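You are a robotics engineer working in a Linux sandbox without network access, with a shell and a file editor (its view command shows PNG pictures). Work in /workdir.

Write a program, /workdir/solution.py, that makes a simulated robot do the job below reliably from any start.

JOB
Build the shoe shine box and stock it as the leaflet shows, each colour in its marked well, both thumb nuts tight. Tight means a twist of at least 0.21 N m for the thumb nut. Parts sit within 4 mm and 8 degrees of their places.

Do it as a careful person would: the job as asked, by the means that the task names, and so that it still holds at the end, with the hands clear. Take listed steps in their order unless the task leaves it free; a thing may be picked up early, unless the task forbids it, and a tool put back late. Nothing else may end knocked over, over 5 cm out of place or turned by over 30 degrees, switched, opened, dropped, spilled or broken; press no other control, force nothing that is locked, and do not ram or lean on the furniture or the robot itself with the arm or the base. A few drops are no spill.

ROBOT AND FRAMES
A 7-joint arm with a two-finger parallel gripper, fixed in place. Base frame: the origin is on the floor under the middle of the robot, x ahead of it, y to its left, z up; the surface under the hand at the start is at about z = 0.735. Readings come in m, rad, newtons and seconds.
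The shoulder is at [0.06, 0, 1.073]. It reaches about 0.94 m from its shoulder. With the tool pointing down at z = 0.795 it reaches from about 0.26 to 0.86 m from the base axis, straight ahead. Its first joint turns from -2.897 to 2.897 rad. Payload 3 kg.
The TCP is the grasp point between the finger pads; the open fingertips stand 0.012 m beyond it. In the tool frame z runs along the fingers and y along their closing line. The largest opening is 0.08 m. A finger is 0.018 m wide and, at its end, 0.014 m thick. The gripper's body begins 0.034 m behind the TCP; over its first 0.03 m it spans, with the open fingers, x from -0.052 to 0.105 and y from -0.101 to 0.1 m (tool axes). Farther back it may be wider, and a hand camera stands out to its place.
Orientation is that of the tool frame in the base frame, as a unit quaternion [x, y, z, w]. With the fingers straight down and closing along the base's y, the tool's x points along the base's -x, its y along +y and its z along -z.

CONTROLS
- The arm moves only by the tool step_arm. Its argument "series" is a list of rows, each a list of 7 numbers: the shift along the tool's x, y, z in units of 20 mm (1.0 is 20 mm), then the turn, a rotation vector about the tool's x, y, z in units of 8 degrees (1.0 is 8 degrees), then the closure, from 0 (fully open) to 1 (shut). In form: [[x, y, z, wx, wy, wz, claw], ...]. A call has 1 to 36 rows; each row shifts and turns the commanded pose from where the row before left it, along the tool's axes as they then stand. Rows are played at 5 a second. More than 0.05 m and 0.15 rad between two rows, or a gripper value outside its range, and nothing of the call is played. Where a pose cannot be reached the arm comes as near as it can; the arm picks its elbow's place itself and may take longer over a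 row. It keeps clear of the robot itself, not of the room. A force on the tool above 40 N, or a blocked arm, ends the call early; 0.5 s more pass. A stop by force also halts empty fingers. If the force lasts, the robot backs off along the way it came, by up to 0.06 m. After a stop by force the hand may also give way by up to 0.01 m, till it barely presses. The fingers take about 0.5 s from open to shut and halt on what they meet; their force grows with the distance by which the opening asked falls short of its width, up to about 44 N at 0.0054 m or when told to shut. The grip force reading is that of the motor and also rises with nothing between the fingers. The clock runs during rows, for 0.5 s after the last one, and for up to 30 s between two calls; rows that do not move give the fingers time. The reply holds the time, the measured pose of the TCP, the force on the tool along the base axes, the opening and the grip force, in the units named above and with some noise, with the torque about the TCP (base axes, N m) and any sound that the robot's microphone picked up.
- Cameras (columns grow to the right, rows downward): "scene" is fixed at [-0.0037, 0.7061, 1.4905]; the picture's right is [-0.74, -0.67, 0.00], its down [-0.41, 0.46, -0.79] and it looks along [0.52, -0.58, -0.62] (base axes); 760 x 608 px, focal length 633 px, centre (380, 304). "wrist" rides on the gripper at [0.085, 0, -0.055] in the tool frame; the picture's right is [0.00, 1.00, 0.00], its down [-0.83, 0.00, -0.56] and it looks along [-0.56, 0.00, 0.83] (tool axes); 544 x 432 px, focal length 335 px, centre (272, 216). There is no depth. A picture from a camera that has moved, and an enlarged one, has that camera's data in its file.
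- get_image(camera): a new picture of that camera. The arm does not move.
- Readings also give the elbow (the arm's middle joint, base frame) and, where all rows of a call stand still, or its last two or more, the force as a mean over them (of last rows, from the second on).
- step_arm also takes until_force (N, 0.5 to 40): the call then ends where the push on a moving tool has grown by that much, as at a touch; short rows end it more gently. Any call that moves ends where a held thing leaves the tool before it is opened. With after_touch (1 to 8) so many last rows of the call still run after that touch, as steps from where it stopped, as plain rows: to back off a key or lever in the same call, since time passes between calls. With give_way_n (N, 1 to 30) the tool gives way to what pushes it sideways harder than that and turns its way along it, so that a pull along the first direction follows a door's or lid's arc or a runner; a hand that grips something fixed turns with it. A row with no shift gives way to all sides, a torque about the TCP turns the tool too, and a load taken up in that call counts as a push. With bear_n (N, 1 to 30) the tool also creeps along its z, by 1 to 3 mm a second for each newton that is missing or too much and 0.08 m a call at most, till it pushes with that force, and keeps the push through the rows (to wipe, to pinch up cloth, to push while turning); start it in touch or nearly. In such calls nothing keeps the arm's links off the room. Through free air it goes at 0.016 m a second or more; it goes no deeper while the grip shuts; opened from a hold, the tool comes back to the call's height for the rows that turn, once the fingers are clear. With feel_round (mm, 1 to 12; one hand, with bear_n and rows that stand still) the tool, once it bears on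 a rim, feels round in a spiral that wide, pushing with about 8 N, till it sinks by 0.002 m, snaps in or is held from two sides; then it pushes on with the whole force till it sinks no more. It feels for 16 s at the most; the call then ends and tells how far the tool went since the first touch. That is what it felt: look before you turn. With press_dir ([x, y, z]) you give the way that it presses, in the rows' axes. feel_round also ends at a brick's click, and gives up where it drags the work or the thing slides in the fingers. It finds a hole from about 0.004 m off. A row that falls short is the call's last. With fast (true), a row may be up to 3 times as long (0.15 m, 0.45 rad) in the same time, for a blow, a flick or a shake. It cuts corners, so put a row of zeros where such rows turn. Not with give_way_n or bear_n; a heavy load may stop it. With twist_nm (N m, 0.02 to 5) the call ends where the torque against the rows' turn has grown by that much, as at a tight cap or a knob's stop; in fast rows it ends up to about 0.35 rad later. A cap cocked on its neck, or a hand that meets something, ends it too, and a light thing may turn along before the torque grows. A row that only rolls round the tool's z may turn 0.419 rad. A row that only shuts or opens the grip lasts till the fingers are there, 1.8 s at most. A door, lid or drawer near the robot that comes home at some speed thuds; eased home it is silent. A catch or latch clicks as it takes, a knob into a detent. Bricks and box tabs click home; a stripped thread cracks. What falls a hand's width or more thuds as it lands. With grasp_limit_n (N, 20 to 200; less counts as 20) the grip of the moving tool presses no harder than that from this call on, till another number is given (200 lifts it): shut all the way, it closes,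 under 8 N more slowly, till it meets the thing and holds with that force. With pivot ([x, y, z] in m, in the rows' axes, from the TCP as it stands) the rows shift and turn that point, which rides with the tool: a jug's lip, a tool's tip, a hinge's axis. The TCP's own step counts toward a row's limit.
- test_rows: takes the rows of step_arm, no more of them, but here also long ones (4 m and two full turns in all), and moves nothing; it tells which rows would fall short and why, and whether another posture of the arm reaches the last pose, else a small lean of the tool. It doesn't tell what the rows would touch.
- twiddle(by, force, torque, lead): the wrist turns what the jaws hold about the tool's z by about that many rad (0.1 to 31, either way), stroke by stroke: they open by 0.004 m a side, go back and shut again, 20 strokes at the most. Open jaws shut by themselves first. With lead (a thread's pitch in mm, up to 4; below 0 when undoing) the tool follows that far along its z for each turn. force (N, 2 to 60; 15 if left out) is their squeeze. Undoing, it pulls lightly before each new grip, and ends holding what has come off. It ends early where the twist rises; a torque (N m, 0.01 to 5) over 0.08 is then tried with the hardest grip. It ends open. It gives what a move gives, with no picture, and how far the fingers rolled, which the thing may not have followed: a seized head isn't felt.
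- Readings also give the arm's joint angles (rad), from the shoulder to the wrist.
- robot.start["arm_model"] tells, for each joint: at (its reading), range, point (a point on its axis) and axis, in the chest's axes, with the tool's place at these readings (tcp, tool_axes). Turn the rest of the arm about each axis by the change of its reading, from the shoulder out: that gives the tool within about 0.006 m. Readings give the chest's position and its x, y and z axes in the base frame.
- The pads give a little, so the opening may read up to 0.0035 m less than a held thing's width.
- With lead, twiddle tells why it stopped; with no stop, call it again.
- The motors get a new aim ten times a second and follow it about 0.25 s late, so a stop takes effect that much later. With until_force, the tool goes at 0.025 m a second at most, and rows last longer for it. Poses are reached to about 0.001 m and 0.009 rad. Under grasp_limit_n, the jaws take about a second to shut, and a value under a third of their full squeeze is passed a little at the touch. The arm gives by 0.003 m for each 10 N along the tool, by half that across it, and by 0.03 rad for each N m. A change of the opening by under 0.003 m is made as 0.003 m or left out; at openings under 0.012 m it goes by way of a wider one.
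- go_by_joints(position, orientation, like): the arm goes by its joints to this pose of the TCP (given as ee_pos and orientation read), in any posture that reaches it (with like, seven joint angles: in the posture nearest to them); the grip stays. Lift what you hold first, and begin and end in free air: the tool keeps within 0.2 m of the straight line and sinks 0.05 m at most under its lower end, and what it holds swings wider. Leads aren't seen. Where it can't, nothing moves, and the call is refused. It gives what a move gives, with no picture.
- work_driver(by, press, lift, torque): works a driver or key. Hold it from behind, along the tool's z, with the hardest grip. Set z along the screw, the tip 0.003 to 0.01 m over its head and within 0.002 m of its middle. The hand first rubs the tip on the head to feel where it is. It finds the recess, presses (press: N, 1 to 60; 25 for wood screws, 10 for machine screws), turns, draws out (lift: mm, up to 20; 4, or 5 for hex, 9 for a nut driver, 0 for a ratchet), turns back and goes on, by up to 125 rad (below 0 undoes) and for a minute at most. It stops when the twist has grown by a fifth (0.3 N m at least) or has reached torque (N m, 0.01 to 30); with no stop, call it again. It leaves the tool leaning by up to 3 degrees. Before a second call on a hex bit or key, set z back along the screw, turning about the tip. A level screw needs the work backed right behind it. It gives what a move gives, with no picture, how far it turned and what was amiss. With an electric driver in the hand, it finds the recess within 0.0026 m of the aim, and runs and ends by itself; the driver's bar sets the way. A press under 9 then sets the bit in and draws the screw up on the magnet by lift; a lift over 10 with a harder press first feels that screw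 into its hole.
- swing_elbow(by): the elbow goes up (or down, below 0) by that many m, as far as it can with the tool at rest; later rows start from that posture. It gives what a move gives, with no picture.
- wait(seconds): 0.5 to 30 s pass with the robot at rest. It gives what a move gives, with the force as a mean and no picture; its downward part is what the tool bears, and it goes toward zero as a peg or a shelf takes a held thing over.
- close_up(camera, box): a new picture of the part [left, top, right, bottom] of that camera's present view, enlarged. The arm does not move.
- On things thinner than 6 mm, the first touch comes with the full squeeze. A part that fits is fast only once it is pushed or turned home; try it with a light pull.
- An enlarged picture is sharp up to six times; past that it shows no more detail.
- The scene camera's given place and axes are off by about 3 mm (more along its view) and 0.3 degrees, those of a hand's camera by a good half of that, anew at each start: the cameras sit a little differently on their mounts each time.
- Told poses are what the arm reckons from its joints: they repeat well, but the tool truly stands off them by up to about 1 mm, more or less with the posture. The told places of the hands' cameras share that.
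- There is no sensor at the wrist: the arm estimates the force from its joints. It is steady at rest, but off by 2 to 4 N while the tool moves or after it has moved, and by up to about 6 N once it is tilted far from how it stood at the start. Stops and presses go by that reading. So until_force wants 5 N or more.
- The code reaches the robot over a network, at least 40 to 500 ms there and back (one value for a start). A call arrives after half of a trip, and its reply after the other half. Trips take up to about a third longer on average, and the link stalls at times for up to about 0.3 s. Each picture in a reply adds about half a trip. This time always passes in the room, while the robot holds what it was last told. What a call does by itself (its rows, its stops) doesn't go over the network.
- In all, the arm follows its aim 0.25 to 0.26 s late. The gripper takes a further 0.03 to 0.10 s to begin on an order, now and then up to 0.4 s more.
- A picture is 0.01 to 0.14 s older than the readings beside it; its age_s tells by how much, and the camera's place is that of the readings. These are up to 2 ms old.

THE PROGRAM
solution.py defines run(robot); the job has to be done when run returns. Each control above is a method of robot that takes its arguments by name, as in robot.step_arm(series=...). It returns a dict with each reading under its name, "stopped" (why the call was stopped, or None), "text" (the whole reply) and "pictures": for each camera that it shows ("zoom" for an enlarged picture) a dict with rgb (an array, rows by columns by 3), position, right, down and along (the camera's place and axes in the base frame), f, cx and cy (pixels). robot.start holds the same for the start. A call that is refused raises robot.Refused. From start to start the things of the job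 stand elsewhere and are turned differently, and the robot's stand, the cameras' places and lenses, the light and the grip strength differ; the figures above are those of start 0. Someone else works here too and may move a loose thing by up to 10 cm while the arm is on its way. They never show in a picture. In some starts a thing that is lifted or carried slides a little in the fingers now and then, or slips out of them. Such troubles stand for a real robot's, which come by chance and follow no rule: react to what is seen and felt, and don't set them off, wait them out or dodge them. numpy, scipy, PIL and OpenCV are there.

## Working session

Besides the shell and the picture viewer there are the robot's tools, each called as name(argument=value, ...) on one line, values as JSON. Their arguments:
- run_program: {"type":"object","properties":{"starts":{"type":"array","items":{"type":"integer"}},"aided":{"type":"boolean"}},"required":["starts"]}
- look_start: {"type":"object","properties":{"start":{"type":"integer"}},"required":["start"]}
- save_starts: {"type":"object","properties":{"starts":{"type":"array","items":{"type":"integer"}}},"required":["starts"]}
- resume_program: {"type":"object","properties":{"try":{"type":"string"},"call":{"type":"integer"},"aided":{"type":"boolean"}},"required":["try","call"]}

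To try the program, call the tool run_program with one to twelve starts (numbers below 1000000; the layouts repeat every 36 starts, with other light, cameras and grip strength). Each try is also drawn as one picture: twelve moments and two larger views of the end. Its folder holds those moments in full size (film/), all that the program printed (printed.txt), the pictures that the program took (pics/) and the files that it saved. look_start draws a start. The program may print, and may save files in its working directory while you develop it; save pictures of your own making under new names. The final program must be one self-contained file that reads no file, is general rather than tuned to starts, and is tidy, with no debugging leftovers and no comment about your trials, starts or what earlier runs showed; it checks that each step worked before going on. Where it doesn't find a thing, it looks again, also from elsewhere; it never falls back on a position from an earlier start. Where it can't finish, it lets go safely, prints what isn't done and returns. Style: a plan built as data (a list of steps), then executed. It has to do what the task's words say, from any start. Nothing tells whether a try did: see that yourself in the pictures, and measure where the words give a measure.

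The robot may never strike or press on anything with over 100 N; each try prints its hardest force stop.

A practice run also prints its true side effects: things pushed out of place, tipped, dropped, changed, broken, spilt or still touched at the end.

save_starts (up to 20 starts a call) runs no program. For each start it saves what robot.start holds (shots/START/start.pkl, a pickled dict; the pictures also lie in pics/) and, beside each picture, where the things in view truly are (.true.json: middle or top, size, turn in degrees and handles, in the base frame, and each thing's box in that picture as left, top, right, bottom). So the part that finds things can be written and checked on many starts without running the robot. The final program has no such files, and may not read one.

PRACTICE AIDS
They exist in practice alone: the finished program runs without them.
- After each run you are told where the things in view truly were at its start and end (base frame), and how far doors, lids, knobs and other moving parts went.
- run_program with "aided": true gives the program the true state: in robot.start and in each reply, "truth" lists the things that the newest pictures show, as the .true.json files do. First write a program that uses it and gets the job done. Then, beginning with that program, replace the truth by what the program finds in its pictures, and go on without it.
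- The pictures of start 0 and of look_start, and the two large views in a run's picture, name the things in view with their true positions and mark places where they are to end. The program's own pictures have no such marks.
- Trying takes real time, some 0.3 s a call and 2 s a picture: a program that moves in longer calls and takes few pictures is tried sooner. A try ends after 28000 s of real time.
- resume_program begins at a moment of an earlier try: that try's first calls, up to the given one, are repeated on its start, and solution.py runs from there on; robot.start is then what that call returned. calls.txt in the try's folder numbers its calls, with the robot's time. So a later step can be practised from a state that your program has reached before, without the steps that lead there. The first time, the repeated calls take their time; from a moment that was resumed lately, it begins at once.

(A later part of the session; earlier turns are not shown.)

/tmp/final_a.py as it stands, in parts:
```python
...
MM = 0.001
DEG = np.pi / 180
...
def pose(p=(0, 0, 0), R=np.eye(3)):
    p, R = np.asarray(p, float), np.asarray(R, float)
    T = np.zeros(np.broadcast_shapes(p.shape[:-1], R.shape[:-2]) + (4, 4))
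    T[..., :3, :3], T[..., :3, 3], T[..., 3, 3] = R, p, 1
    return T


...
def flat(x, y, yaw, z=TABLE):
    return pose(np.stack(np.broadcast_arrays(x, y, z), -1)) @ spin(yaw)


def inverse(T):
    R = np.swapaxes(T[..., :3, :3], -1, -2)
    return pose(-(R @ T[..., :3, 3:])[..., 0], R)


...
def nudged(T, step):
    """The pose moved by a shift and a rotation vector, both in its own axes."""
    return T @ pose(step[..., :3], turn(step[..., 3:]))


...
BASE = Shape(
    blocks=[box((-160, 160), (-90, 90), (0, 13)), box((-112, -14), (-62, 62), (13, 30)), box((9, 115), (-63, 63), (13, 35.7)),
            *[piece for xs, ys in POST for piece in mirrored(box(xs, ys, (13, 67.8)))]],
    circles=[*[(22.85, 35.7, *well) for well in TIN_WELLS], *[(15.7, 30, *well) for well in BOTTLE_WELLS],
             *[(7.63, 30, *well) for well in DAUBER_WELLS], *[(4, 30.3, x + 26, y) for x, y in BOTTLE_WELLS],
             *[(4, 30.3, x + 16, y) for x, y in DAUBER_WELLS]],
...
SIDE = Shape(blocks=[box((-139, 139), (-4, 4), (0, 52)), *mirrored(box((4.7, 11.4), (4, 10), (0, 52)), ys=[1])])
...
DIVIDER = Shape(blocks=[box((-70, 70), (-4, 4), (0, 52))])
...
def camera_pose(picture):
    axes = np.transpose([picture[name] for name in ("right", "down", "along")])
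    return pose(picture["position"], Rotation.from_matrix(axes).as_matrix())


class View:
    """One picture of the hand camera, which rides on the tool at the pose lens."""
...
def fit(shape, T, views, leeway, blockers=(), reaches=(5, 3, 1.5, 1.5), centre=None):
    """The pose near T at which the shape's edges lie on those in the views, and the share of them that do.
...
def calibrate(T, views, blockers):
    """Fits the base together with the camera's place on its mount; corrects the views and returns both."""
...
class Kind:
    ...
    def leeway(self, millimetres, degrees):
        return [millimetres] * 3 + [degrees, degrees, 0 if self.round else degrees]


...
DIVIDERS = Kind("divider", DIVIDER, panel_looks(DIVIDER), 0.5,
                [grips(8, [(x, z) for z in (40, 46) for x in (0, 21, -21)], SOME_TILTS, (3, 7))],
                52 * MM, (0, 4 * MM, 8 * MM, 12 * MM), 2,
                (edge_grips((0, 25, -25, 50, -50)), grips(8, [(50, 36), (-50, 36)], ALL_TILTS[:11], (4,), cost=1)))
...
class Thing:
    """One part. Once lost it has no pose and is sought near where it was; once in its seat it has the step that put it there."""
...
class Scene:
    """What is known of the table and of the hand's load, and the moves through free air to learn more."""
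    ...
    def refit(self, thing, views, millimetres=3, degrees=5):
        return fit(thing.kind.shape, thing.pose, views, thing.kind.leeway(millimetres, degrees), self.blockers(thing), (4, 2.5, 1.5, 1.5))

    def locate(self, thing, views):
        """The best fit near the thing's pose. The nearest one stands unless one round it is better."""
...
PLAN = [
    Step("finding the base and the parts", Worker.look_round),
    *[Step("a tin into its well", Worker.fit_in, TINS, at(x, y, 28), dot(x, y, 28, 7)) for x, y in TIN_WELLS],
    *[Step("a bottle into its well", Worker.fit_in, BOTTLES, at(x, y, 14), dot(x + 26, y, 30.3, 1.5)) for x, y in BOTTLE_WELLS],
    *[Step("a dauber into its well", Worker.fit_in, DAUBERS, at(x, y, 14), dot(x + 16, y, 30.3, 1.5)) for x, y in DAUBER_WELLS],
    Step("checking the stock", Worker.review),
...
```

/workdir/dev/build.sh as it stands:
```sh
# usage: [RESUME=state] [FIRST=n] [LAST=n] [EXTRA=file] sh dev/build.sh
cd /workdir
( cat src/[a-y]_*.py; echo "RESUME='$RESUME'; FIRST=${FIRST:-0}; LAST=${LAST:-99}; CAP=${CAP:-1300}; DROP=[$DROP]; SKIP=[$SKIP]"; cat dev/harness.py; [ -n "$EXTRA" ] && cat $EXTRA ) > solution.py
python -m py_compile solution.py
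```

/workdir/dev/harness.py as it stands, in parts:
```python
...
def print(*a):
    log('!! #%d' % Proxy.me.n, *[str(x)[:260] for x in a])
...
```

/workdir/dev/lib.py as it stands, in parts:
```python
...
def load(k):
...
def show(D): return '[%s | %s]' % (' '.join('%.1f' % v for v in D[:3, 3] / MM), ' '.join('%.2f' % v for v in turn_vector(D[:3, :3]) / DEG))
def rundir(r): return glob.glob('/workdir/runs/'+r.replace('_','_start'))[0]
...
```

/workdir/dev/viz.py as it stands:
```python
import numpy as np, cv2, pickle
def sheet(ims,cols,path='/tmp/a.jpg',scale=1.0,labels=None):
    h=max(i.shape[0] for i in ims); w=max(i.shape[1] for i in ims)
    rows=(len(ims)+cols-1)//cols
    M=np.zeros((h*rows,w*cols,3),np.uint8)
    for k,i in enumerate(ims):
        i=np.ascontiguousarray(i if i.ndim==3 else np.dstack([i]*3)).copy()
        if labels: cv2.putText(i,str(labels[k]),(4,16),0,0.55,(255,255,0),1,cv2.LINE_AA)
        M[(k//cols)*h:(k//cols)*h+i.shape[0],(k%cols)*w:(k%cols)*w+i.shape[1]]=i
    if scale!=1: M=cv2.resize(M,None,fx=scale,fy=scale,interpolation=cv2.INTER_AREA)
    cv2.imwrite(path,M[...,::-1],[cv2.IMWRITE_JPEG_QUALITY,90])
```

View /workdir/runs/063_start166/film.png

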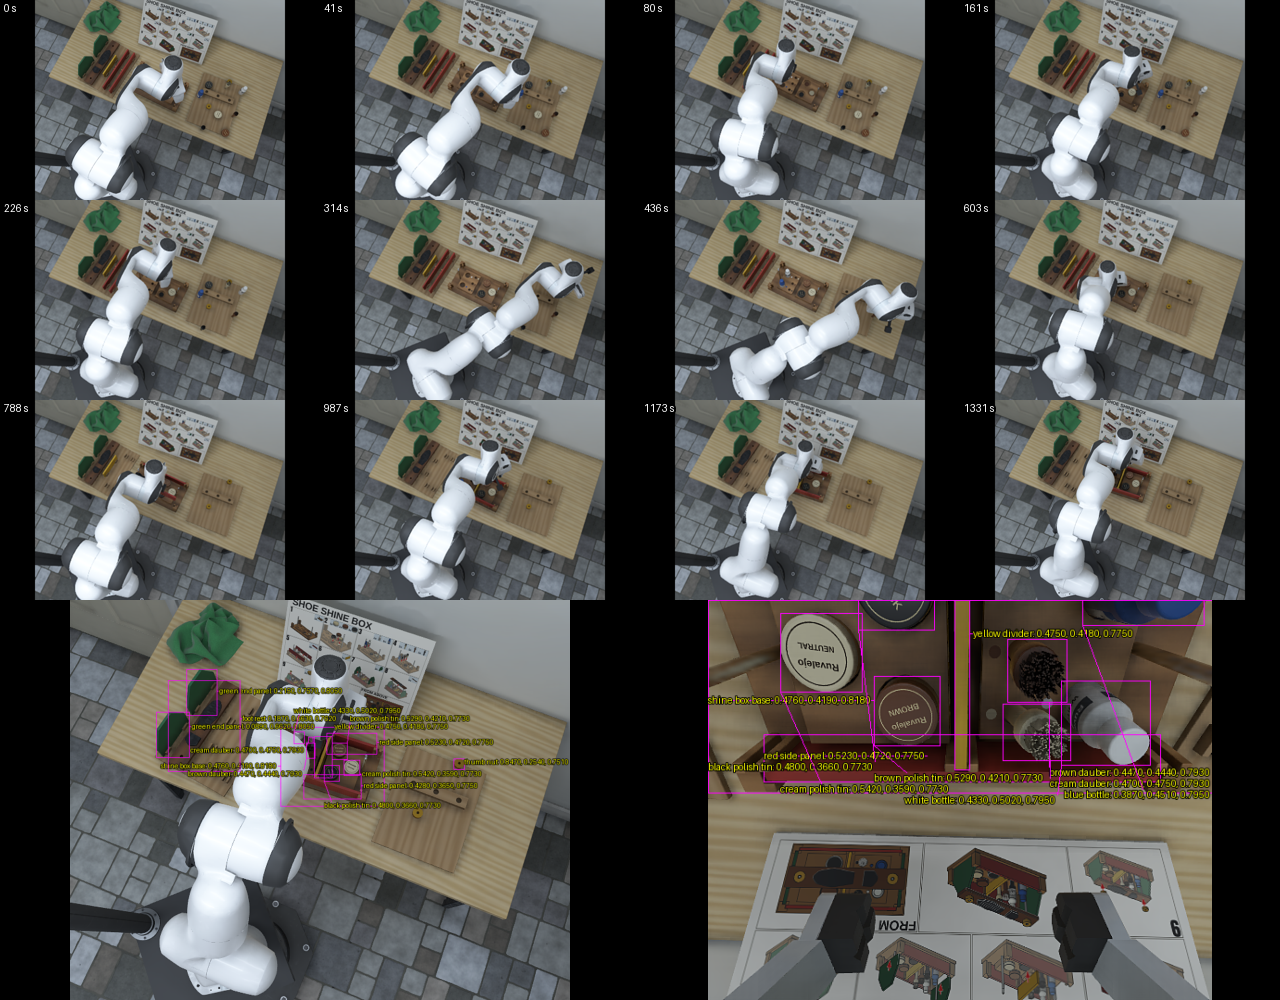

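```bash
cd /workdir; ls runs/063_start166 | head; ls runs/063_start166/pics | tail -120 | grep png | tr '\n' ' '; wc -l runs/063_start166/calls.txt; sed -n 395,520p runs/063_start166/calls.txt | cut -c1-150; cat dev/harness.py
```

```text
calls.txt
film
film.png
pics
printed.txt
solution.py
482_zoom.png 485_zoom.png 489_zoom.png 492_zoom.png 496_zoom.png 498_wrist.png 503_wrist.png 507_wrist.png 508_wrist.png 511_wrist.png 527_wrist.png 530_zoom.png 533_zoom.png 540_zoom.png 543_zoom.png 546_zoom.png 549_zoom.png 554_zoom.png 565_zoom.png 568_zoom.png 571_zoom.png 576_zoom.png 578_wrist.png 586_wrist.png 589_wrist.png 592_wrist.png 595_zoom.png 598_zoom.png 601_zoom.png 604_zoom.png 608_zoom.png 611_zoom.png 614_zoom.png 617_zoom.png 621_zoom.png 623_wrist.png 631_zoom.png 634_zoom.png 638_zoom.png 641_wrist.png 649_zoom.png 652_zoom.png 656_zoom.png 658_wrist.png 666_zoom.png 669_zoom.png 673_zoom.png 675_wrist.png 684_zoom.png 687_zoom.png 691_zoom.png 693_wrist.png 701_zoom.png 704_zoom.png 708_zoom.png 710_wrist.png 719_zoom.png 722_zoom.png 726_zoom.png 728_wrist.png 675 runs/063_start166/calls.txt
395 752.4 s go_by_joints
396 753.8 s wait
397 754.2 s close_up
398 756.7 s go_by_joints
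399 758.1 s wait
400 758.4 s close_up
401 762.3 s step_arm
402 765.4 s go_by_joints
403 766.8 s wait
404 767.1 s close_up
405 770.0 s step_arm
406 770.4 s get_image
407 773.6 s step_arm
408 775.4 s step_arm
409 777.7 s step_arm
410 779.1 s wait
411 779.6 s get_image
412 782.5 s step_arm
413 785.1 s go_by_joints
414 786.5 s wait
415 786.9 s get_image
416 787.5 s get_image
417 790.5 s step_arm
418 790.9 s get_image
419 793.0 s step_arm
420 794.9 s step_arm
421 796.8 s step_arm
422 798.7 s step_arm
423 805.2 s step_arm
424 808.9 s step_arm
425 810.8 s step_arm
426 812.6 s step_arm
427 814.5 s step_arm
428 816.6 s step_arm
429 817.9 s wait
430 818.3 s get_image
431 821.6 s go_by_joints
432 823.0 s wait
433 823.5 s close_up
434 827.2 s go_by_joints
435 828.7 s wait
436 829.0 s close_up
437 836.2 s go_by_joints
438 837.7 s wait
439 838.1 s close_up
440 841.8 s go_by_joints
441 843.2 s wait
442 843.7 s close_up
443 847.9 s step_arm
444 851.1 s go_by_joints
445 852.4 s wait
446 852.8 s close_up
447 855.6 s step_arm
448 856.1 s get_image
449 859.3 s step_arm
450 860.9 s step_arm
451 863.2 s step_arm
452 864.6 s wait
453 865.0 s get_image
454 867.8 s step_arm
455 869.9 s go_by_joints
456 871.3 s wait
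457 871.8 s get_image
458 872.3 s get_image
459 875.4 s step_arm
460 875.8 s get_image
461 877.8 s step_arm
462 879.7 s step_arm
463 881.6 s step_arm
464 883.5 s step_arm
465 885.5 s step_arm
466 887.4 s step_arm
467 889.4 s step_arm
468 891.4 s step_arm
469 897.8 s step_arm
470 901.0 s step_arm
471 902.8 s step_arm
472 904.2 s step_arm
473 906.1 s step_arm
474 908.2 s step_arm
475 909.6 s wait
476 910.0 s get_image
477 913.4 s go_by_joints
478 914.8 s wait
479 915.2 s close_up
480 918.9 s go_by_joints
481 920.3 s wait
482 920.8 s close_up
483 925.2 s step_arm
484 926.6 s step_arm
485 928.0 s wait
486 931.5 s go_by_joints
487 932.9 s wait
488 933.4 s close_up
489 937.0 s go_by_joints
490 938.4 s wait
491 938.8 s close_up
492 948.3 s go_by_joints
493 949.6 s wait
494 950.2 s close_up
495 953.7 s go_by_joints
496 955.1 s wait
497 955.5 s close_up
498 987.0 s step_arm
499 989.0 s go_by_joints
500 990.3 s wait
501 990.7 s close_up
502 992.6 s step_arm
503 995.1 s step_arm
504 998.1 s step_arm
505 1003.5 s step_arm
506 1004.8 s step_arm
507 1007.1 s step_arm
508 1009.4 s step_arm
509 1010.7 s step_arm
510 1014.9 s go_by_joints
511 1016.3 s wait
512 1016.7 s close_up
513 1019.2 s go_by_joints
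514 1020.6 s wait
515 1020.9 s close_up
516 1023.6 s go_by_joints
517 1025.0 s wait
518 1025.3 s close_up
519 1056.8 s step_arm
520 1059.1 s go_by_joints

import pickle, io, time, traceback, builtins
np.set_printoptions(precision=2, suppress=True, linewidth=170)
_log = None
def log(*a, **k):
    global _log
    if _log is None: _log = open('log.txt', 'w', buffering=1)
    builtins.print(*a, **k, file=_log)
def print(*a):
    log('!! #%d' % Proxy.me.n, *[str(x)[:260] for x in a])
def say(*a):
    log(*a); builtins.print(*a)
class Proxy:
    def __init__(s, robot, n): s.r, s.n, s.Refused, s.start, s.known, s.inhand, s.scene, s.step = robot, n, robot.Refused, robot.start, [], None, None, 0; Proxy.me = s
    def watch(s, r):
        sc = s.scene
        if 'ee_pos' in r: s.T = pose(r['ee_pos'], Rotation.from_quat(r['orientation']).as_matrix())
        truth = [dict(dict(tilt=0, yaw=0), **t) for t in r.get('truth') or []]
        if not truth or not hasattr(s, 'T'): return
        for name in {t['name'] for t in truth}:
            new = [t for t in truth if t['name'] == name]; old = [t for t in s.known if t['name'] == name]
            while len(old) < (2 if name in ('thumb nut', 'red side panel', 'green end panel') else 1):
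                old.append(dict(name=name, centre=None)); s.known.append(old[-1])
            C = np.array([[0.06 if o['centre'] is None else np.linalg.norm(np.subtract(t['centre'], o['centre'])) for o in old] for t in new])
            for i, j in zip(*linear_sum_assignment(np.sqrt(C))):
                t, o = new[i], old[j]
                mine = sc and sc.held and sc.held.kind.name.split()[-1] in name and np.linalg.norm(place(s.T @ sc.in_hand, sc.held.kind.shape.middle) - t['centre']) < 0.04
                if mine:
                    c = place(inverse(s.T), t['centre']) / MM
                    if s.inhand is None or np.linalg.norm(c - s.inhand) > 1.8:
                        log('   T #%d held %s in tool %s, believed %s tilt %s' % (s.n, name, c.round(1), (place(sc.in_hand, sc.held.kind.shape.middle) / MM).round(1), t['tilt'])); s.inhand = c
                elif o['centre'] is not None and (C[i, j] > 0.004 or abs(t['tilt'] - o['tilt']) > 6):
                    log('   T #%d %s moved %s -> %s tilt %s -> %s yaw %s -> %s (tcp %s)' % (s.n, name, o['centre'], t['centre'], o['tilt'], t['tilt'], o['yaw'], t['yaw'], s.T[:3, 3].round(2)))
                elif o['centre'] is not None: continue
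                o.update(t)
        if not (sc and sc.held): s.inhand = None
    def __getattr__(s, name):
        def f(**k):
            s.n += 1
            if s.n > CAP: log('!! CAP'); raise SystemExit
            r = getattr(s.r, name)(**k)
            s.last = r
            extra = [l[:110] for l in r['text'].split('\n') if l.split(':')[0] not in ('time_s','ee_pos','orientation','ft_force','mean force','moment','finger_gap','grip_force','joint angles','elbow','chest position','chest axes', "joints allow a turn about the tool's z of", 'strokes')]
            if extra and 'ft_force' in r: log('   #%d %s: %s' % (s.n, name, ' / '.join(extra)), r['ft_force'], r['moment'])
            s.watch(r)
            return r
        return f
for _i, _s in enumerate(PLAN): globals()['STEP%d' % _i] = _s
del _s
def _globals(): return {id(v): k for k, v in globals().items() if isinstance(v, (type, Shape, Kind, Step)) and (not isinstance(v, type) or v.__module__ == __name__)}
def save(obj, name):
    G = _globals()
    class P(pickle.Pickler):
        def persistent_id(s, o): return 'robot' if isinstance(o, Proxy) else G.get(id(o))
    with open(name, 'wb') as f: P(f).dump(obj)
def restore(name, robot):
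    class U(pickle.Unpickler):
        def persistent_load(s, k): return robot if k == 'robot' else globals()[k]
    return U(open(name, 'rb')).load()
def show(D): return '[%s | %s]' % (' '.join('%.1f' % v for v in D[:3, 3] / MM), ' '.join('%.2f' % v for v in turn_vector(D[:3, :3]) / DEG))
def wrap(cls, name, after, first=None):
    old = getattr(cls, name)
    def new(self, *a, **k):
        before = (self.fixtures.get(BASE), self.in_hand) if cls is Scene else None
        if first: first(self, *a, **k)
        r = old(self, *a, **k)
        if after: after(self, before, r, *a, **k)
        return r
    setattr(cls, name, new)
def N(): return Proxy.me.n
def overlay(scene, view, items, tag):
    im = view.rgb.copy()
    for shape, T, bl in items:
        p = carry(T, shape.edges(place(inverse(T), view.eye))[0]); p = p[view.shows(p, bl)]
        for u in view.project(p): cv2.circle(im, (int(u[0] * 16), int(u[1] * 16)), 10, (0, 255, 0), -1, cv2.LINE_AA, 4)
    cv2.imwrite('v%04d_%s.jpg' % (view.n, tag), im[..., ::-1], [cv2.IMWRITE_JPEG_QUALITY, 85])
def _pic(s, b, v, *a):
    v.n = N()
    meta = View.__new__(View); meta.__dict__.update(v.__dict__); meta.rgb = None; meta.blurs = {}
    save((meta, s.fixtures, s.things, s.held, s.in_hand, Proxy.me.last.get('truth')), 'p%04d.pkl' % v.n)
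wrap(Scene, 'picture', _pic)
def _refit(s, b, f, thing, views, *a, **k):
    log('   #%d refit %s q%.2f n%d %s tilt %.0f' % (N(), thing, f.quality, f.count, show(inverse(thing.pose) @ f.pose), angle_between(f.pose[:3, 2], Z) / DEG))
    for v in views[-2:]: overlay(s, v, [(thing.kind.shape, f.pose, s.blockers(thing))], 'r')
wrap(Scene, 'refit', _refit)
wrap(Scene, 'refit_base', lambda s, b, f, views: log('   #%d base %s q%.2f %s' % (N(), f, fit(BASE, s.base, views, [0] * 6, s.blockers(BASE), (1.2,)).quality, show(inverse(b[0]) @ s.base))))
def _load(s, b, f, views, *a, **k):
    log('   #%d load q%.2f n%d %s' % (N(), f.quality, f.count, show(inverse(b[1]) @ s.in_hand)))
    overlay(s, views[0], [(s.held.kind.shape, f.pose, []), (BASE, s.base, s.blockers(BASE))], 'l')
wrap(Scene, 'refit_load', _load)
def listing(s): return '; '.join('%s %s' % (t, None if t.pose is None else '%s t%.0f' % ((place(inverse(s.base), t.centre) / MM).round().astype(int), angle_between(t.pose[:3, 2], Z) / DEG)) for t in s.things if not t.step)
wrap(Scene, 'explore', lambda s, *a: log('explored: cpu %.0f' % time.process_time(), 'fixtures', len(s.fixtures), 'mount', show(inverse(s.told_lens) @ s.lens), list(s.marks.values()), '\n   ', listing(s)))
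_identify = identify
def identify(survey, wanted, *a):
    _identify(survey, wanted, *a)
    log('   #%d identify' % N(), ['%s %s' % (t, None if t.pose is None else '%s t%.0f' % (t.centre, angle_between(t.pose[:3, 2], Z) / DEG)) for t in wanted] if len(wanted) < 4 else '')
def _locate(s, b, f, thing, views):
    log('   #%d locate %s q%.2f n%d %s tilt %.0f' % (N(), thing, f.quality, f.count, show(inverse(thing.pose) @ f.pose), angle_between(f.pose[:3, 2], Z) / DEG))
    for v in views[-2:]: overlay(s, v, [(thing.kind.shape, f.pose, s.blockers(thing))], 'r')
wrap(Scene, 'locate', _locate)
wrap(Scene, 'lose', None, lambda s, t, near: log('!! #%d lost %s near %s' % (N(), t, near)))
wrap(Worker, 'settle', lambda s, b, r, goal, *a: log('   #%d settled %s' % (N(), show(inverse(goal) @ s.arm.tool))))
wrap(Worker, 'stir', lambda s, b, r, *a: log('   #%d stirred %s force %s' % (N(), show(inverse(s.scene.base) @ s.scene.load), s.arm.force)))
wrap(Worker, 'take', lambda s, *a: log('   #%d gap %.1f' % (N(), s.arm.gap / MM)),
     lambda s, t, move, *a: log('!  #%d take %s cost %.1f gap %.0f hold %s tool z %s' % (N(), t, move.cost, move.gap / MM, show(move.hold @ spin(np.pi, Y)), move.tool[:3, 2])))
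wrap(Worker, 'release', None, lambda s: log('   #%d release at %s force %s' % (N(), show(inverse(s.scene.base) @ s.scene.load), s.arm.force)))
wrap(Worker, 'set_aside', None, lambda s, t, *a: log('!! #%d set aside %s' % (N(), t)))
wrap(Worker, 'push', None, lambda s, t, p: log('!! #%d push %s gap %.0f n %d move %s' % (N(), t, p.gap / MM, len(p.track), show(inverse(s.scene.base) @ p.end @ inverse(t.pose) @ s.scene.base))))
wrap(Worker, 'lift', lambda s, *a: log('   #%d lifted gap %.1f' % (N(), s.arm.gap / MM)), lambda s, *a: log('   #%d shut gap %.1f force %s' % (N(), s.arm.gap / MM, s.arm.force)))
wrap(Worker, 'make_room', None, lambda s, t, *a: (save(s, 's%04d.pkl' % N()), log('!! #%d make room %s' % (N(), t))))
wrap(Worker, 'set_down', None, lambda s, *a: log('!! #%d set down %s' % (N(), s.scene.held)))
wrap(Worker, 'advance', None, lambda s, t, *a: (save(s, 'a%04d.pkl' % N()), log('   #%d advance %s at %s cpu %.0f' % (N(), t, show(inverse(s.scene.base) @ t.pose), time.process_time()))))
wrap(Worker, 'withstands', lambda s, b, r: log('   #%d withstands %s gap %.1f' % (N(), r, s.arm.gap / MM)))
wrap(Worker, 'straddle', lambda s, b, r, nut, *a: log('   #%d nut at %s' % (N(), show(inverse(s.scene.base) @ nut.pose))))
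_travel = Scene.travel
def travel(s, q):
    P = Proxy.me
    if s.held and P.step in DROP:
        DROP.remove(P.step); arm = s.arm
        rng = np.random.default_rng(int(abs(arm.q[0]) * 1e5))
        stops = [arm.q, *route(arm.chain, arm.q, q, s.spheres(), s.solids(), s.floor)]
        way = arm.chain.forward(np.concatenate([np.linspace(a, b, 6)[1:] for a, b in zip(stops, stops[1:])]))[0]
        way = [T for a, b in zip([arm.aim, *way], way) for T in steps_between(a, b, 0.035)]
        k = rng.integers(0, len(way)); way = (way + [way[-1]] * 4)[:k + 5]
        arm.follow(way[:max(0, k - 6)]); rows = []
        for i in range(max(0, k - 6), len(way)):
            step = inverse(arm.aim) @ way[i]; arm.aim = way[i]
            rows.append([*(step[:3, 3] / 0.02).tolist(), *(turn_vector(step[:3, :3]) / (8 * DEG)).tolist(), 1.0 if i < k else max(0, 1 - (s.grips.width + 0.008) / OPEN)])
        arm.call('step_arm', series=rows); arm.grip(0, rows=3)
        log('!! #%d FORCED DROP of %s at %s' % (N(), s.held, (place(inverse(s.base), way[k][:3, 3]) / MM).round()))
    _travel(s, q)
Scene.travel = travel
def _attempt(s, step):
    if PLAN.index(step) >= LAST: raise SystemExit
    save(s, 's%04d.pkl' % N())
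    if Proxy.me.start.get('truth') is not None and PLAN.index(step): s.arm.robot.get_image(camera='scene')
    Proxy.me.step = PLAN.index(step)
    log('STEP %d %s %s call %d cpu %.0f' % (PLAN.index(step), s.scene.marks.get(step, ''), step.name, N(), time.process_time()))
wrap(Worker, 'attempt', None, _attempt)
def run(robot):
    robot = Proxy(robot, 0)
    if RESUME:
        global FIRST, LAST, SKIP
        options = []
        for spec in RESUME.split():
            run_, start_, n_, *rest = spec.split(':'); path = '/workdir/runs/%s_start%s/s%04d.pkl' % (run_, start_, int(n_))
            w = restore(path, robot); options.append((np.abs(w.arm.q - robot.start['joint angles']).max(), int(n_), rest, w))
        off, robot.n, rest, worker = min(options, key=lambda o: o[0]); log('resumed', off)
        if rest: FIRST, LAST = map(int, rest[:2])
    else:
        worker = Worker(Scene(Arm(robot), [Thing(k, p) for k, ps in STOCK.items() for p in ps]))
    robot.scene = worker.scene
    plan = [s for i, s in enumerate(PLAN) if i == 0 or (i >= FIRST and i not in SKIP)]
    try: worker.carry_out(plan)
    except SystemExit: pass
    except Exception: log(traceback.format_exc()); builtins.print('CRASH')
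    save(worker, 's%04d.pkl' % N())
    say('left', [PLAN.index(s) for s in worker.undone(plan) if PLAN.index(s) < LAST], 'calls', N(), 'cpu %.0f' % time.process_time())
```

```bash
cd /workdir; ls runs/063_start166/pics | grep png | awk -F_ '$1>=420 && $1<=580' | tr '\n' ' '; cat dev/see.py; cat /tmp/m1.py
```

```text
432_wrist.png 435_zoom.png 438_zoom.png 442_wrist.png 445_zoom.png 448_zoom.png 452_zoom.png 454_wrist.png 459_wrist.png 463_wrist.png 464_wrist.png 467_wrist.png 479_wrist.png 482_zoom.png 485_zoom.png 489_zoom.png 492_zoom.png 496_zoom.png 498_wrist.png 503_wrist.png 507_wrist.png 508_wrist.png 511_wrist.png 527_wrist.png 530_zoom.png 533_zoom.png 540_zoom.png 543_zoom.png 546_zoom.png 549_zoom.png 554_zoom.png 565_zoom.png 568_zoom.png 571_zoom.png 576_zoom.png 578_wrist.png import sys,glob; sys.path.insert(0,'/workdir/dev')
from viz import *
# see.py RUN n1 n2 ... [cols=3] [scale=1]
a=sys.argv[1:]; o=dict(x.split('=') for x in a if '=' in x); a=[x for x in a if '=' not in x]
ims=[];lb=[];run=None
for x in a:
    if '_' in x: run=glob.glob('/workdir/runs/'+x.replace('_','_start'))[0]; continue
    f=sorted(glob.glob(f'{run}/v{int(x):04d}_*.jpg'))
    if f: ims.append(cv2.imread(f[-1])[...,::-1]); lb.append(x)
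    else: print('no',x)
sheet(ims,int(o.get('cols',3)),scale=float(o.get('scale',1)),labels=lb)
import sys; sys.path.insert(0,'/workdir/dev')
from lib import *
def adv(r,n): return state(f'{rundir(r)}/a{n:04d}.pkl')
def topview(sc,extra=(),path=None,scale=1.1,lim=(-560,560,-230,330)):
    W,H=int((lim[1]-lim[0])*scale),int((lim[3]-lim[2])*scale); im=np.full((H,W,3),235,np.uint8)
    px=lambda p:np.column_stack([(p[:,0]/MM-lim[0])*scale,(lim[3]-p[:,1]/MM)*scale]).astype(np.int32)
    B=inverse(sc.base)
    items=[(s,T,(150,120,80)) for s,T in sc.fixtures.items()]+[(*t.solid,dict(black=(0,0,0),brown=(130,60,20),cream=(200,190,130),blue=(0,0,255),white=(130,130,130),red=(255,0,0),yellow=(210,180,0),green=(0,150,0))[t.paint]) for t in sc.standing()]+list(extra)
    for s,T,c in items:
        for planes,(lo,hi) in zip(s.planes,s.bounds):
            P=s.corners[(np.abs((s.corners@planes[:,:3].T+planes[:,3]).max(1))<1e-5)]
            cv2.polylines(im,[cv2.convexHull(px(carry(B@T,P)))],True,c,1,cv2.LINE_AA)
    return im
def hand(T,gap,c=(255,0,255)): return [(s,U,c) for s,U in [*hand_pieces(T,gap),(CAMERA,T)]]
if __name__=='__main__':
  for n in (232,261):
    w=adv('033_78',n); sc=w.scene; t=[t for t in sc.things if t.kind is BOTTLES and t.paint=='white'][0]
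    step=[s for s in PLAN if s.kind is BOTTLES and sc.marks[s]=='white'][0]
    print(show(inverse(sc.base)@t.pose),place(inverse(sc.base),w.arm.chain.shoulder))
    for k,g in enumerate(sc.stages(t,step.goals(sc))):
        t0=time.time(); m=plan_pick(w.arm.chain,t.kind,t.pose,g,sc.solids(t))
        print(k,len(g.poses),m and round(m.cost,1),'%.0fs'%(time.time()-t0),[((place(inverse(sc.base),place(T,BOTTLE.middle))/MM).round()[:2].tolist(),(inverse(sc.base)@T)[:3,2].round(1).tolist()) for T in g.poses[::8]] if k in(1,) else '')
  sheet([topview(sc)],1)
```

```bash
cd /workdir; python - <<'E'
import cv2,glob,numpy as np
fs=sorted(glob.glob('runs/063_start166/pics/*.png'))
fs=[f for f in fs if 440<=int(f.split('/')[-1][:3])<=556]
ims=[]
for f in fs[-20:]:
    im=cv2.resize(cv2.imread(f),(326,259)); cv2.putText(im,f.split('/')[-1][:3],(5,20),0,0.7,(0,255,255),2); ims.append(im)
while len(ims)%5: ims.append(ims[0]*0)
cv2.imwrite('/tmp/a.jpg',np.vstack([np.hstack(ims[i:i+5]) for i in range(0,len(ims),5)]))
E
```

```text
(no output)
```

View /tmp/a.jpg

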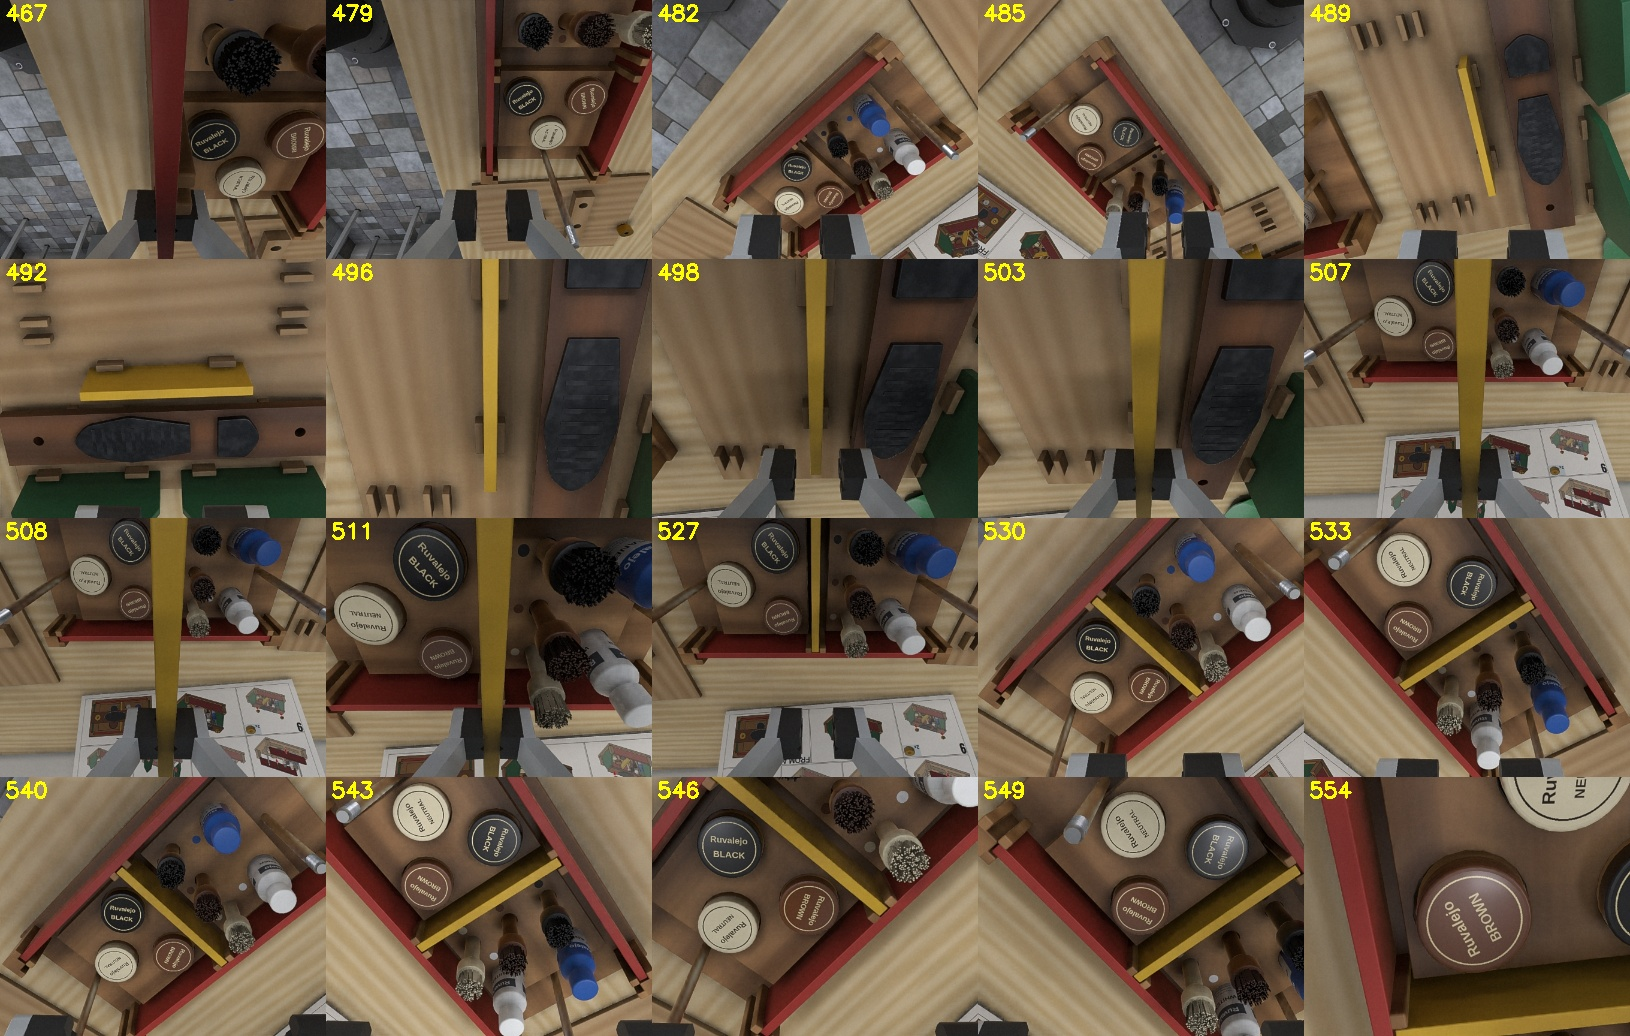

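```bash
cd /workdir; cat dev/lib.py; cat runs/063_start166/pics/527_wrist.json; echo; cat runs/063_start166/pics/530_zoom.json
```

```text
import sys,pickle,glob,time,os
sys.path.insert(0,'/workdir/dev')
from viz import *
for _f in sorted(glob.glob('/workdir/src/[a-y]_*.py')): exec(compile(open(_f).read(),_f,'exec'))
np.set_printoptions(precision=3,suppress=True,linewidth=170)
def logs():
    return {int(f.split('start')[1].split('/')[0]):f for f in sorted(glob.glob('/workdir/runs/01[0-3]*/log.pkl'))}
def load(k):
    L=pickle.load(open(logs()[k],'rb')); V=[]
    for p in L:
        v=View(p,p['T'],p['gap'],inverse(p['T'])@camera_pose(p)); v.tag=p['tag']; V.append(v)
    truth=[]
    for p in L:
        for t in p['truth'] or []:
            if not any(t['name']==u['name'] and np.allclose(t['centre'],u['centre'],atol=.004) for u in truth): truth.append(t)
    return V,truth
def draw(view,things,blockers=(),scale=1):
    im=cv2.resize(view.rgb,None,fx=scale,fy=scale,interpolation=cv2.INTER_CUBIC)
    for shape,T in things:
        p=carry(T,shape.edges(place(inverse(T),view.eye))[0]); p=p[view.shows(p,blockers)]
        for u in (view.project(p)+.5)*scale-.5: cv2.circle(im,(int(u[0]*16),int(u[1]*16)),12,(0,255,0),-1,cv2.LINE_AA,4)
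    return im
def ortho_img(view,T,xs,ys,z=0):
    P=np.stack(np.broadcast_arrays(xs[None,:],ys[:,None],z),-1)
    px=view.project(carry(T,P.reshape(-1,3)).reshape(P.shape))
    return sample(view.rgb,px)*view.frames(px)[...,None].astype(np.uint8)
def calibrated(k):
    V,truth=load(k)
    b=[t for t in truth if t['name']=='shine box base'][0]
    B=flat(*b['centre'][:2],b['yaw']*DEG)
    C=[v for v in V if v.tag[-1]!='z']
    f,m=calibrate(B,C,[])
    for v in V:
        if v not in C: v.pose=v.pose@m
    return V,truth,f,m
def crop(v,c,things=(),r=0.055,n=200):
    u=v.project(c); h=r*v.f/np.linalg.norm(c-v.eye); s=n/(2*h)
    im=cv2.warpAffine(v.rgb,np.array([[s,0,n/2-s*u[0]],[0,s,n/2-s*u[1]]]),(n,n),flags=cv2.INTER_CUBIC)
    for S,T in things:
        p=carry(T,S.edges(place(inverse(T),v.eye))[0])
        for w in (v.project(p)-u)*s+n/2: cv2.circle(im,(int(w[0]*16),int(w[1]*16)),8,(0,255,0),-1,cv2.LINE_AA,4)
    return im
for _i, _s in enumerate(PLAN): globals()['STEP%d' % _i] = _s
def state(path):
    class U(pickle.Unpickler):
        def persistent_load(s,k): return None if k=='robot' else globals()[k]
    return U(open(path,'rb')).load()
def show(D): return '[%s | %s]' % (' '.join('%.1f' % v for v in D[:3, 3] / MM), ' '.join('%.2f' % v for v in turn_vector(D[:3, :3]) / DEG))
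def rundir(r): return glob.glob('/workdir/runs/'+r.replace('_','_start'))[0]
def pic(r,n):
    d=rundir(r); v,fx,things,held,in_hand,truth=state(f'{d}/p{n:04d}.pkl')
    fs=sorted((f for f in glob.glob(f'{d}/pics/*.png') if 'scene' not in f and '/000_' not in f),key=lambda f:int(os.path.basename(f).split('_')[0]))
    ps=pics(r); v.rgb=cv2.imread(fs[len(fs)-len(ps)+ps.index(n)])[...,::-1].copy(); v.blurs={}
    v.fx,v.things,v.held,v.in_hand,v.truth=fx,things,held,in_hand,truth
    return v
def pics(r): return sorted(int(f[-8:-4]) for f in glob.glob(rundir(r)+'/p*.pkl'))
def worker(r,n):
    ns=[int(f[-8:-4]) for f in glob.glob(rundir(r)+'/s*.pkl')]; n=max(m for m in ns if m<=n)
    return state(f'{rundir(r)}/s{n:04d}.pkl')
{"position": [0.3952, 0.3442, 0.9926], "right": [-0.6518, 0.7584, 0.0045], "down": [0.6306, 0.5386, 0.5587], "along": [0.4213, 0.367, -0.8294], "f": 335.3, "cx": 272.0, "cy": 216.0, "age_s": 0.132}
{"position": [0.293, 0.3994, 1.1152], "right": [0.0786, 0.9969, -0.0011], "down": [0.905, -0.071, 0.4194], "along": [0.418, -0.0339, -0.9078], "f": 613.8, "cx": 287.6, "cy": 208.7, "age_s": 0.116}
```

```bash
cd /workdir; export OMP_NUM_THREADS=1 OPENBLAS_NUM_THREADS=1; cat > /tmp/f1.py <<'E'
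import sys,json; sys.path.insert(0,'/workdir/dev')
from lib import *
class FakeArm: pass
def views_of(r):
    d=rundir(r); out={}
    st=pickle.load(open('/workdir/shots/0/start.pkl','rb')) if False else None
    for f in sorted(glob.glob(d+'/pics/*.png')):
        if 'scene' in f: continue
        p=json.load(open(f[:-4]+'.json')); p['rgb']=cv2.imread(f)[...,::-1].copy()
        lens=pose([0.085,0,-0.055],Rotation.from_matrix(np.transpose([[0,1,0],[-.83,0,-.56],[-.56,0,.83]])).as_matrix())
        v=View(p,camera_pose(p)@inverse(lens),0.02,lens); v.n=int(os.path.basename(f).split('_')[0]); out[v.n]=v
    return out
if __name__=='__main__':
    V=views_of('063_166'); ns=sorted(V)
    B=flat(0.442,0.387,-49*DEG)
    C=[V[n] for n in ns[1:17]]
    f,m=calibrate(B,C,[]); print(f.quality,show(f.pose),show(m))
    for v in V.values():
        if v not in C: v.pose=v.pose@m
    B=f.pose
    pickle.dump((B,m),open('/tmp/f1.pkl','wb'))
    for n in ns:
        if n in (432,435,438,479,482,485,507,508,511,527,530,533,540,543,546,565,568,586,589,592,631,666,701,719):
            bl=[(SIDE,B@flat(0,75.1*MM,np.pi,14*MM)),(SIDE,B@flat(0,-75.1*MM,0,14*MM))]
            a=fit(BASE,B,[V[n]],[2,2,2,.1,.1,.5],bl,(3,2,1.2)); b=fit(BASE,B,[V[n]],[5,5,1,.1,.1,2],bl,(8,5,3,2,1.2))
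            print(n,'q%.2f n%d'%a[1:],show(inverse(B)@a.pose),'q%.2f'%b.quality,show(inverse(B)@b.pose))
    for ns_ in ([527],[530,533],[540,543]):
        seat=B@flat(0,0,np.pi/2,14*MM)
        a=fit(DIVIDER,seat,[V[n] for n in ns_],DIVIDERS.leeway(3,5),[(BASE,B)]+bl,(4,2.5,1.5,1.5)); print(ns_,a[1:],show(inverse(seat)@a.pose))
E
python /tmp/f1.py
```

```text
0.7544479163915591 [443.0 386.4 735.6 | 0.02 0.01 -49.50] [-0.5 -2.0 0.9 | -0.09 -0.04 0.04]
432 q0.64 n563 [-0.0 -0.3 -0.6 | 0.04 0.05 -0.00] q0.64 [0.0 -0.3 -0.6 | 0.05 0.05 -0.00]
435 q0.72 n618 [0.1 0.1 -0.1 | -0.01 0.00 0.04] q0.72 [0.1 0.1 -0.1 | -0.01 0.00 0.04]
438 q0.69 n572 [-0.7 0.3 -0.5 | 0.07 0.07 0.03] q0.69 [-0.7 0.3 -0.5 | 0.07 0.07 0.03]
479 q0.75 n478 [0.1 0.1 -0.9 | -0.06 0.06 0.04] q0.76 [0.1 0.1 -0.8 | -0.07 0.08 0.04]
482 q0.72 n722 [0.1 0.8 -0.9 | 0.11 -0.10 0.04] q0.72 [0.1 0.8 -0.9 | 0.11 -0.10 0.04]
485 q0.69 n657 [-0.7 0.6 0.1 | 0.12 0.13 0.02] q0.69 [-0.7 0.6 0.1 | 0.12 0.13 0.02]
507 q0.57 n537 [-0.1 0.1 -0.7 | 0.06 -0.02 0.02] q0.57 [-0.1 0.1 -0.7 | 0.05 -0.03 0.02]
508 q0.57 n537 [-0.1 0.1 -0.7 | 0.05 -0.02 0.02] q0.57 [-0.1 0.1 -0.7 | 0.05 -0.03 0.02]
511 q0.54 n438 [-0.3 -0.0 -0.3 | -0.05 0.00 0.01] q0.54 [-0.3 0.0 -0.3 | -0.05 0.00 0.01]
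527 q0.70 n545 [-0.2 0.2 -0.8 | 0.05 -0.12 -0.05] q0.70 [-0.2 0.2 -0.8 | 0.04 -0.12 -0.05]
530 q0.70 n589 [0.2 0.3 -0.4 | 0.06 -0.05 0.04] q0.70 [0.2 0.3 -0.4 | 0.06 -0.05 0.04]
533 q0.68 n613 [-0.3 0.2 -0.2 | 0.06 -0.01 0.02] q0.68 [-0.3 0.2 -0.2 | 0.06 -0.01 0.02]
540 q0.70 n609 [-0.2 0.0 -0.4 | 0.07 0.00 0.03] q0.70 [-0.2 0.0 -0.4 | 0.07 0.00 0.03]
543 q0.66 n561 [-0.4 0.4 -0.2 | 0.06 0.03 0.01] q0.66 [-0.4 0.4 -0.2 | 0.06 0.03 0.01]
546 q0.61 n307 [0.3 -0.0 -0.6 | 0.05 -0.05 0.05] q0.61 [0.3 -0.0 -0.6 | 0.04 -0.04 0.05]
565 q0.10 n593 [1.0 0.5 -2.2 | -0.01 0.01 -0.74] q0.13 [2.8 1.2 0.6 | 0.02 -0.01 1.20]
568 q0.15 n567 [0.9 0.7 1.6 | -0.07 0.04 -0.17] q0.15 [1.5 1.0 2.0 | -0.05 0.06 0.28]
586 q0.21 n588 [1.5 -1.7 -0.5 | -0.03 -0.04 0.45] q0.23 [3.3 -0.7 0.5 | 0.03 -0.01 1.11]
589 q0.19 n771 [0.7 1.5 1.9 | 0.01 0.03 0.10] q0.21 [1.4 3.4 -3.7 | 0.02 -0.11 0.79]
592 q0.20 n705 [-0.9 0.5 -2.4 | -0.03 0.00 -0.29] q0.21 [1.5 0.5 -0.6 | -0.03 -0.03 -0.73]
631 q0.18 n481 [1.4 1.3 0.4 | 0.01 0.02 0.63] q0.18 [3.5 1.3 -2.3 | -0.05 0.07 1.86]
666 q0.18 n483 [1.0 1.3 0.3 | 0.01 -0.03 0.60] q0.17 [2.4 0.7 -0.7 | -0.02 0.00 1.28]
701 q0.15 n490 [-0.6 -0.2 0.1 | 0.01 -0.03 -0.09] q0.18 [2.0 1.3 -2.3 | -0.04 0.05 2.21]
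719 q0.16 n495 [-0.5 -0.4 0.0 | 0.00 0.01 -0.03] q0.18 [1.5 1.0 -0.8 | -0.03 -0.02 1.48]
[527] (np.float64(0.921058852744442), 51) [-0.4 -0.1 -0.8 | 0.01 0.76 -0.01]
[530, 533] (np.float64(0.8852404979185223), 140) [-0.1 -0.4 0.1 | -0.38 0.03 0.10]
[540, 543] (np.float64(0.8799002841919656), 139) [0.1 -0.1 -0.2 | -0.34 -0.07 0.08]
```

```bash
cd /workdir; export OMP_NUM_THREADS=1 OPENBLAS_NUM_THREADS=1; cat > /tmp/f2.py <<'E'
exec(open('/tmp/f1.py').read().split("if __name__")[0])
V=views_of('063_166'); B,m=pickle.load(open('/tmp/f1.pkl','rb'))
for v in V.values(): v.pose=v.pose@m
sc=Scene.__new__(Scene); sc.fixtures={BASE:B}; sc.held=None; sc.things=[]
for s in PLAN[1:13]:
    if s.kind: t=Thing(s.kind,'yellow' if s.kind is DIVIDERS else 'red'); t.pose=s.seat(sc); t.step=s; sc.things.append(t)
d=sc.things[-1]; seat=d.pose
for ns in ([527],[530,533],[540,543]):
  for k in range(3):
    d.pose=nudged(seat,np.random.default_rng(k).normal(size=6)*[.001,.001,.001,.005,.005,.005]); vs=[V[n] for n in ns]
    a=sc.refit(d,vs); b=sc.locate(d,vs)
    print(ns,'q%.2f n%d'%a[1:],show(inverse(seat)@a.pose),'q%.2f n%d'%b[1:],show(inverse(seat)@b.pose))
E
python /tmp/f2.py
```

```text
[527] q0.92 n54 [-0.3 -0.2 -0.4 | -0.18 0.69 -0.01] q0.93 n66 [-0.7 1.3 0.0 | 1.57 1.75 -0.03]
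[527] q0.93 n60 [0.1 -0.7 -0.5 | -0.73 0.87 -0.01] q0.93 n60 [0.1 -0.7 -0.5 | -0.73 0.87 -0.01]
[527] q0.93 n56 [-0.1 -0.7 -1.0 | -0.69 1.06 -0.00] q0.94 n78 [-1.2 -0.7 0.8 | -0.67 0.52 0.01]
[530, 533] q0.90 n133 [-0.0 -0.4 0.1 | -0.44 -0.01 0.09] q0.90 n133 [-0.0 -0.4 0.1 | -0.44 -0.01 0.09]
[530, 533] q0.90 n133 [-0.0 -0.4 0.1 | -0.44 -0.01 0.09] q0.90 n133 [-0.0 -0.4 0.1 | -0.44 -0.01 0.09]
[530, 533] q0.90 n133 [-0.0 -0.4 0.1 | -0.44 -0.01 0.09] q0.90 n133 [-0.0 -0.4 0.1 | -0.44 -0.01 0.09]
[540, 543] q0.90 n130 [0.1 -0.1 -0.2 | -0.36 -0.10 0.08] q0.90 n130 [0.1 -0.1 -0.2 | -0.36 -0.10 0.08]
[540, 543] q0.90 n129 [0.1 -0.1 -0.2 | -0.38 -0.09 0.08] q0.90 n129 [0.1 -0.1 -0.2 | -0.38 -0.09 0.08]
[540, 543] q0.90 n129 [0.1 -0.1 -0.2 | -0.37 -0.08 0.08] q0.90 n129 [0.1 -0.1 -0.2 | -0.37 -0.08 0.08]
```

```bash
cd /workdir; LAST=13 CAP=520 sh dev/build.sh
```

```text
(no output)
```

run_program(starts=[166])

```text
start 166: the program ran to its end; ended at 923 s after 473 calls; force stops 0; side effects: none; picture: runs/064_start166/film.png
truly, at the start (base frame, m): shine box base middle [0.442, 0.387, 0.818], turned -49.0 degrees; green end panel middle [0.089, 0.662, 0.805], turned 37.0 degrees; red side panel middle [0.248, 0.584, 0.769], turned 37.0 degrees; green end panel middle [0.215, 0.757, 0.805], turned 37.0 degrees; red side panel middle [0.275, 0.548, 0.769], turned 37.0 degrees; yellow divider middle [0.224, 0.616, 0.769], turned 37.0 degrees; foot rest middle [0.187, 0.663, 0.762], turned 37.0 degrees; black polish tin middle [0.724, 0.282, 0.753], turned -98.0 degrees; black dauber middle [0.574, 0.06, 0.779], turned 143.0 degrees; brown polish tin middle [0.686, -0.011, 0.753], turned -83.0 degrees; brown dauber middle [0.771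, 0.059, 0.787], turned -71.0 degrees; cream polish tin middle [0.694, 0.1, 0.753], turned -140.0 degrees; cream dauber middle [0.811, 0.23, 0.787], turned 147.0 degrees; blue bottle middle [0.648, 0.246, 0.789], turned 55.0 degrees; white bottle middle [0.883, 0.169, 0.789], turned 5.0 degrees; thumb nut middle [0.847, 0.254, 0.751], turned -48.0 degrees
truly, at the end (base frame, m): shine box base middle [0.442, 0.387, 0.818], turned -50.0 degrees; green end panel middle [0.089, 0.662, 0.805], turned 37.0 degrees; red side panel middle [0.387, 0.341, 0.775], turned -50.0 degrees; green end panel middle [0.215, 0.757, 0.805], turned 37.0 degrees; red side panel middle [0.497, 0.435, 0.775], turned 130.0 degrees; yellow divider middle [0.442, 0.388, 0.775], turned 41.0 degrees; foot rest middle [0.187, 0.663, 0.762], turned 37.0 degrees; black polish tin middle [0.441, 0.335, 0.773], turned 77.0 degrees; black dauber middle [0.386, 0.389, 0.793], turned -147.0 degrees; brown polish tin middle [0.494, 0.381, 0.773], turned -28.0 degrees; brown dauber middle [0.418, 0.417, 0.793], turned 59.0 degrees; cream polish tin middle [0.499, 0.32, 0.773], turned -39.0 degrees; cream dauber middle [0.45, 0.443, 0.793], turned 7.0 degrees; blue bottle middle [0.359, 0.433, 0.795], turned -24.0 degrees; white bottle middle [0.411, 0.478, 0.795], turned -120.0 degrees; thumb nut middle [0.847, 0.254, 0.751], turned -48.0 degrees
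left [] calls 473 cpu 88
```

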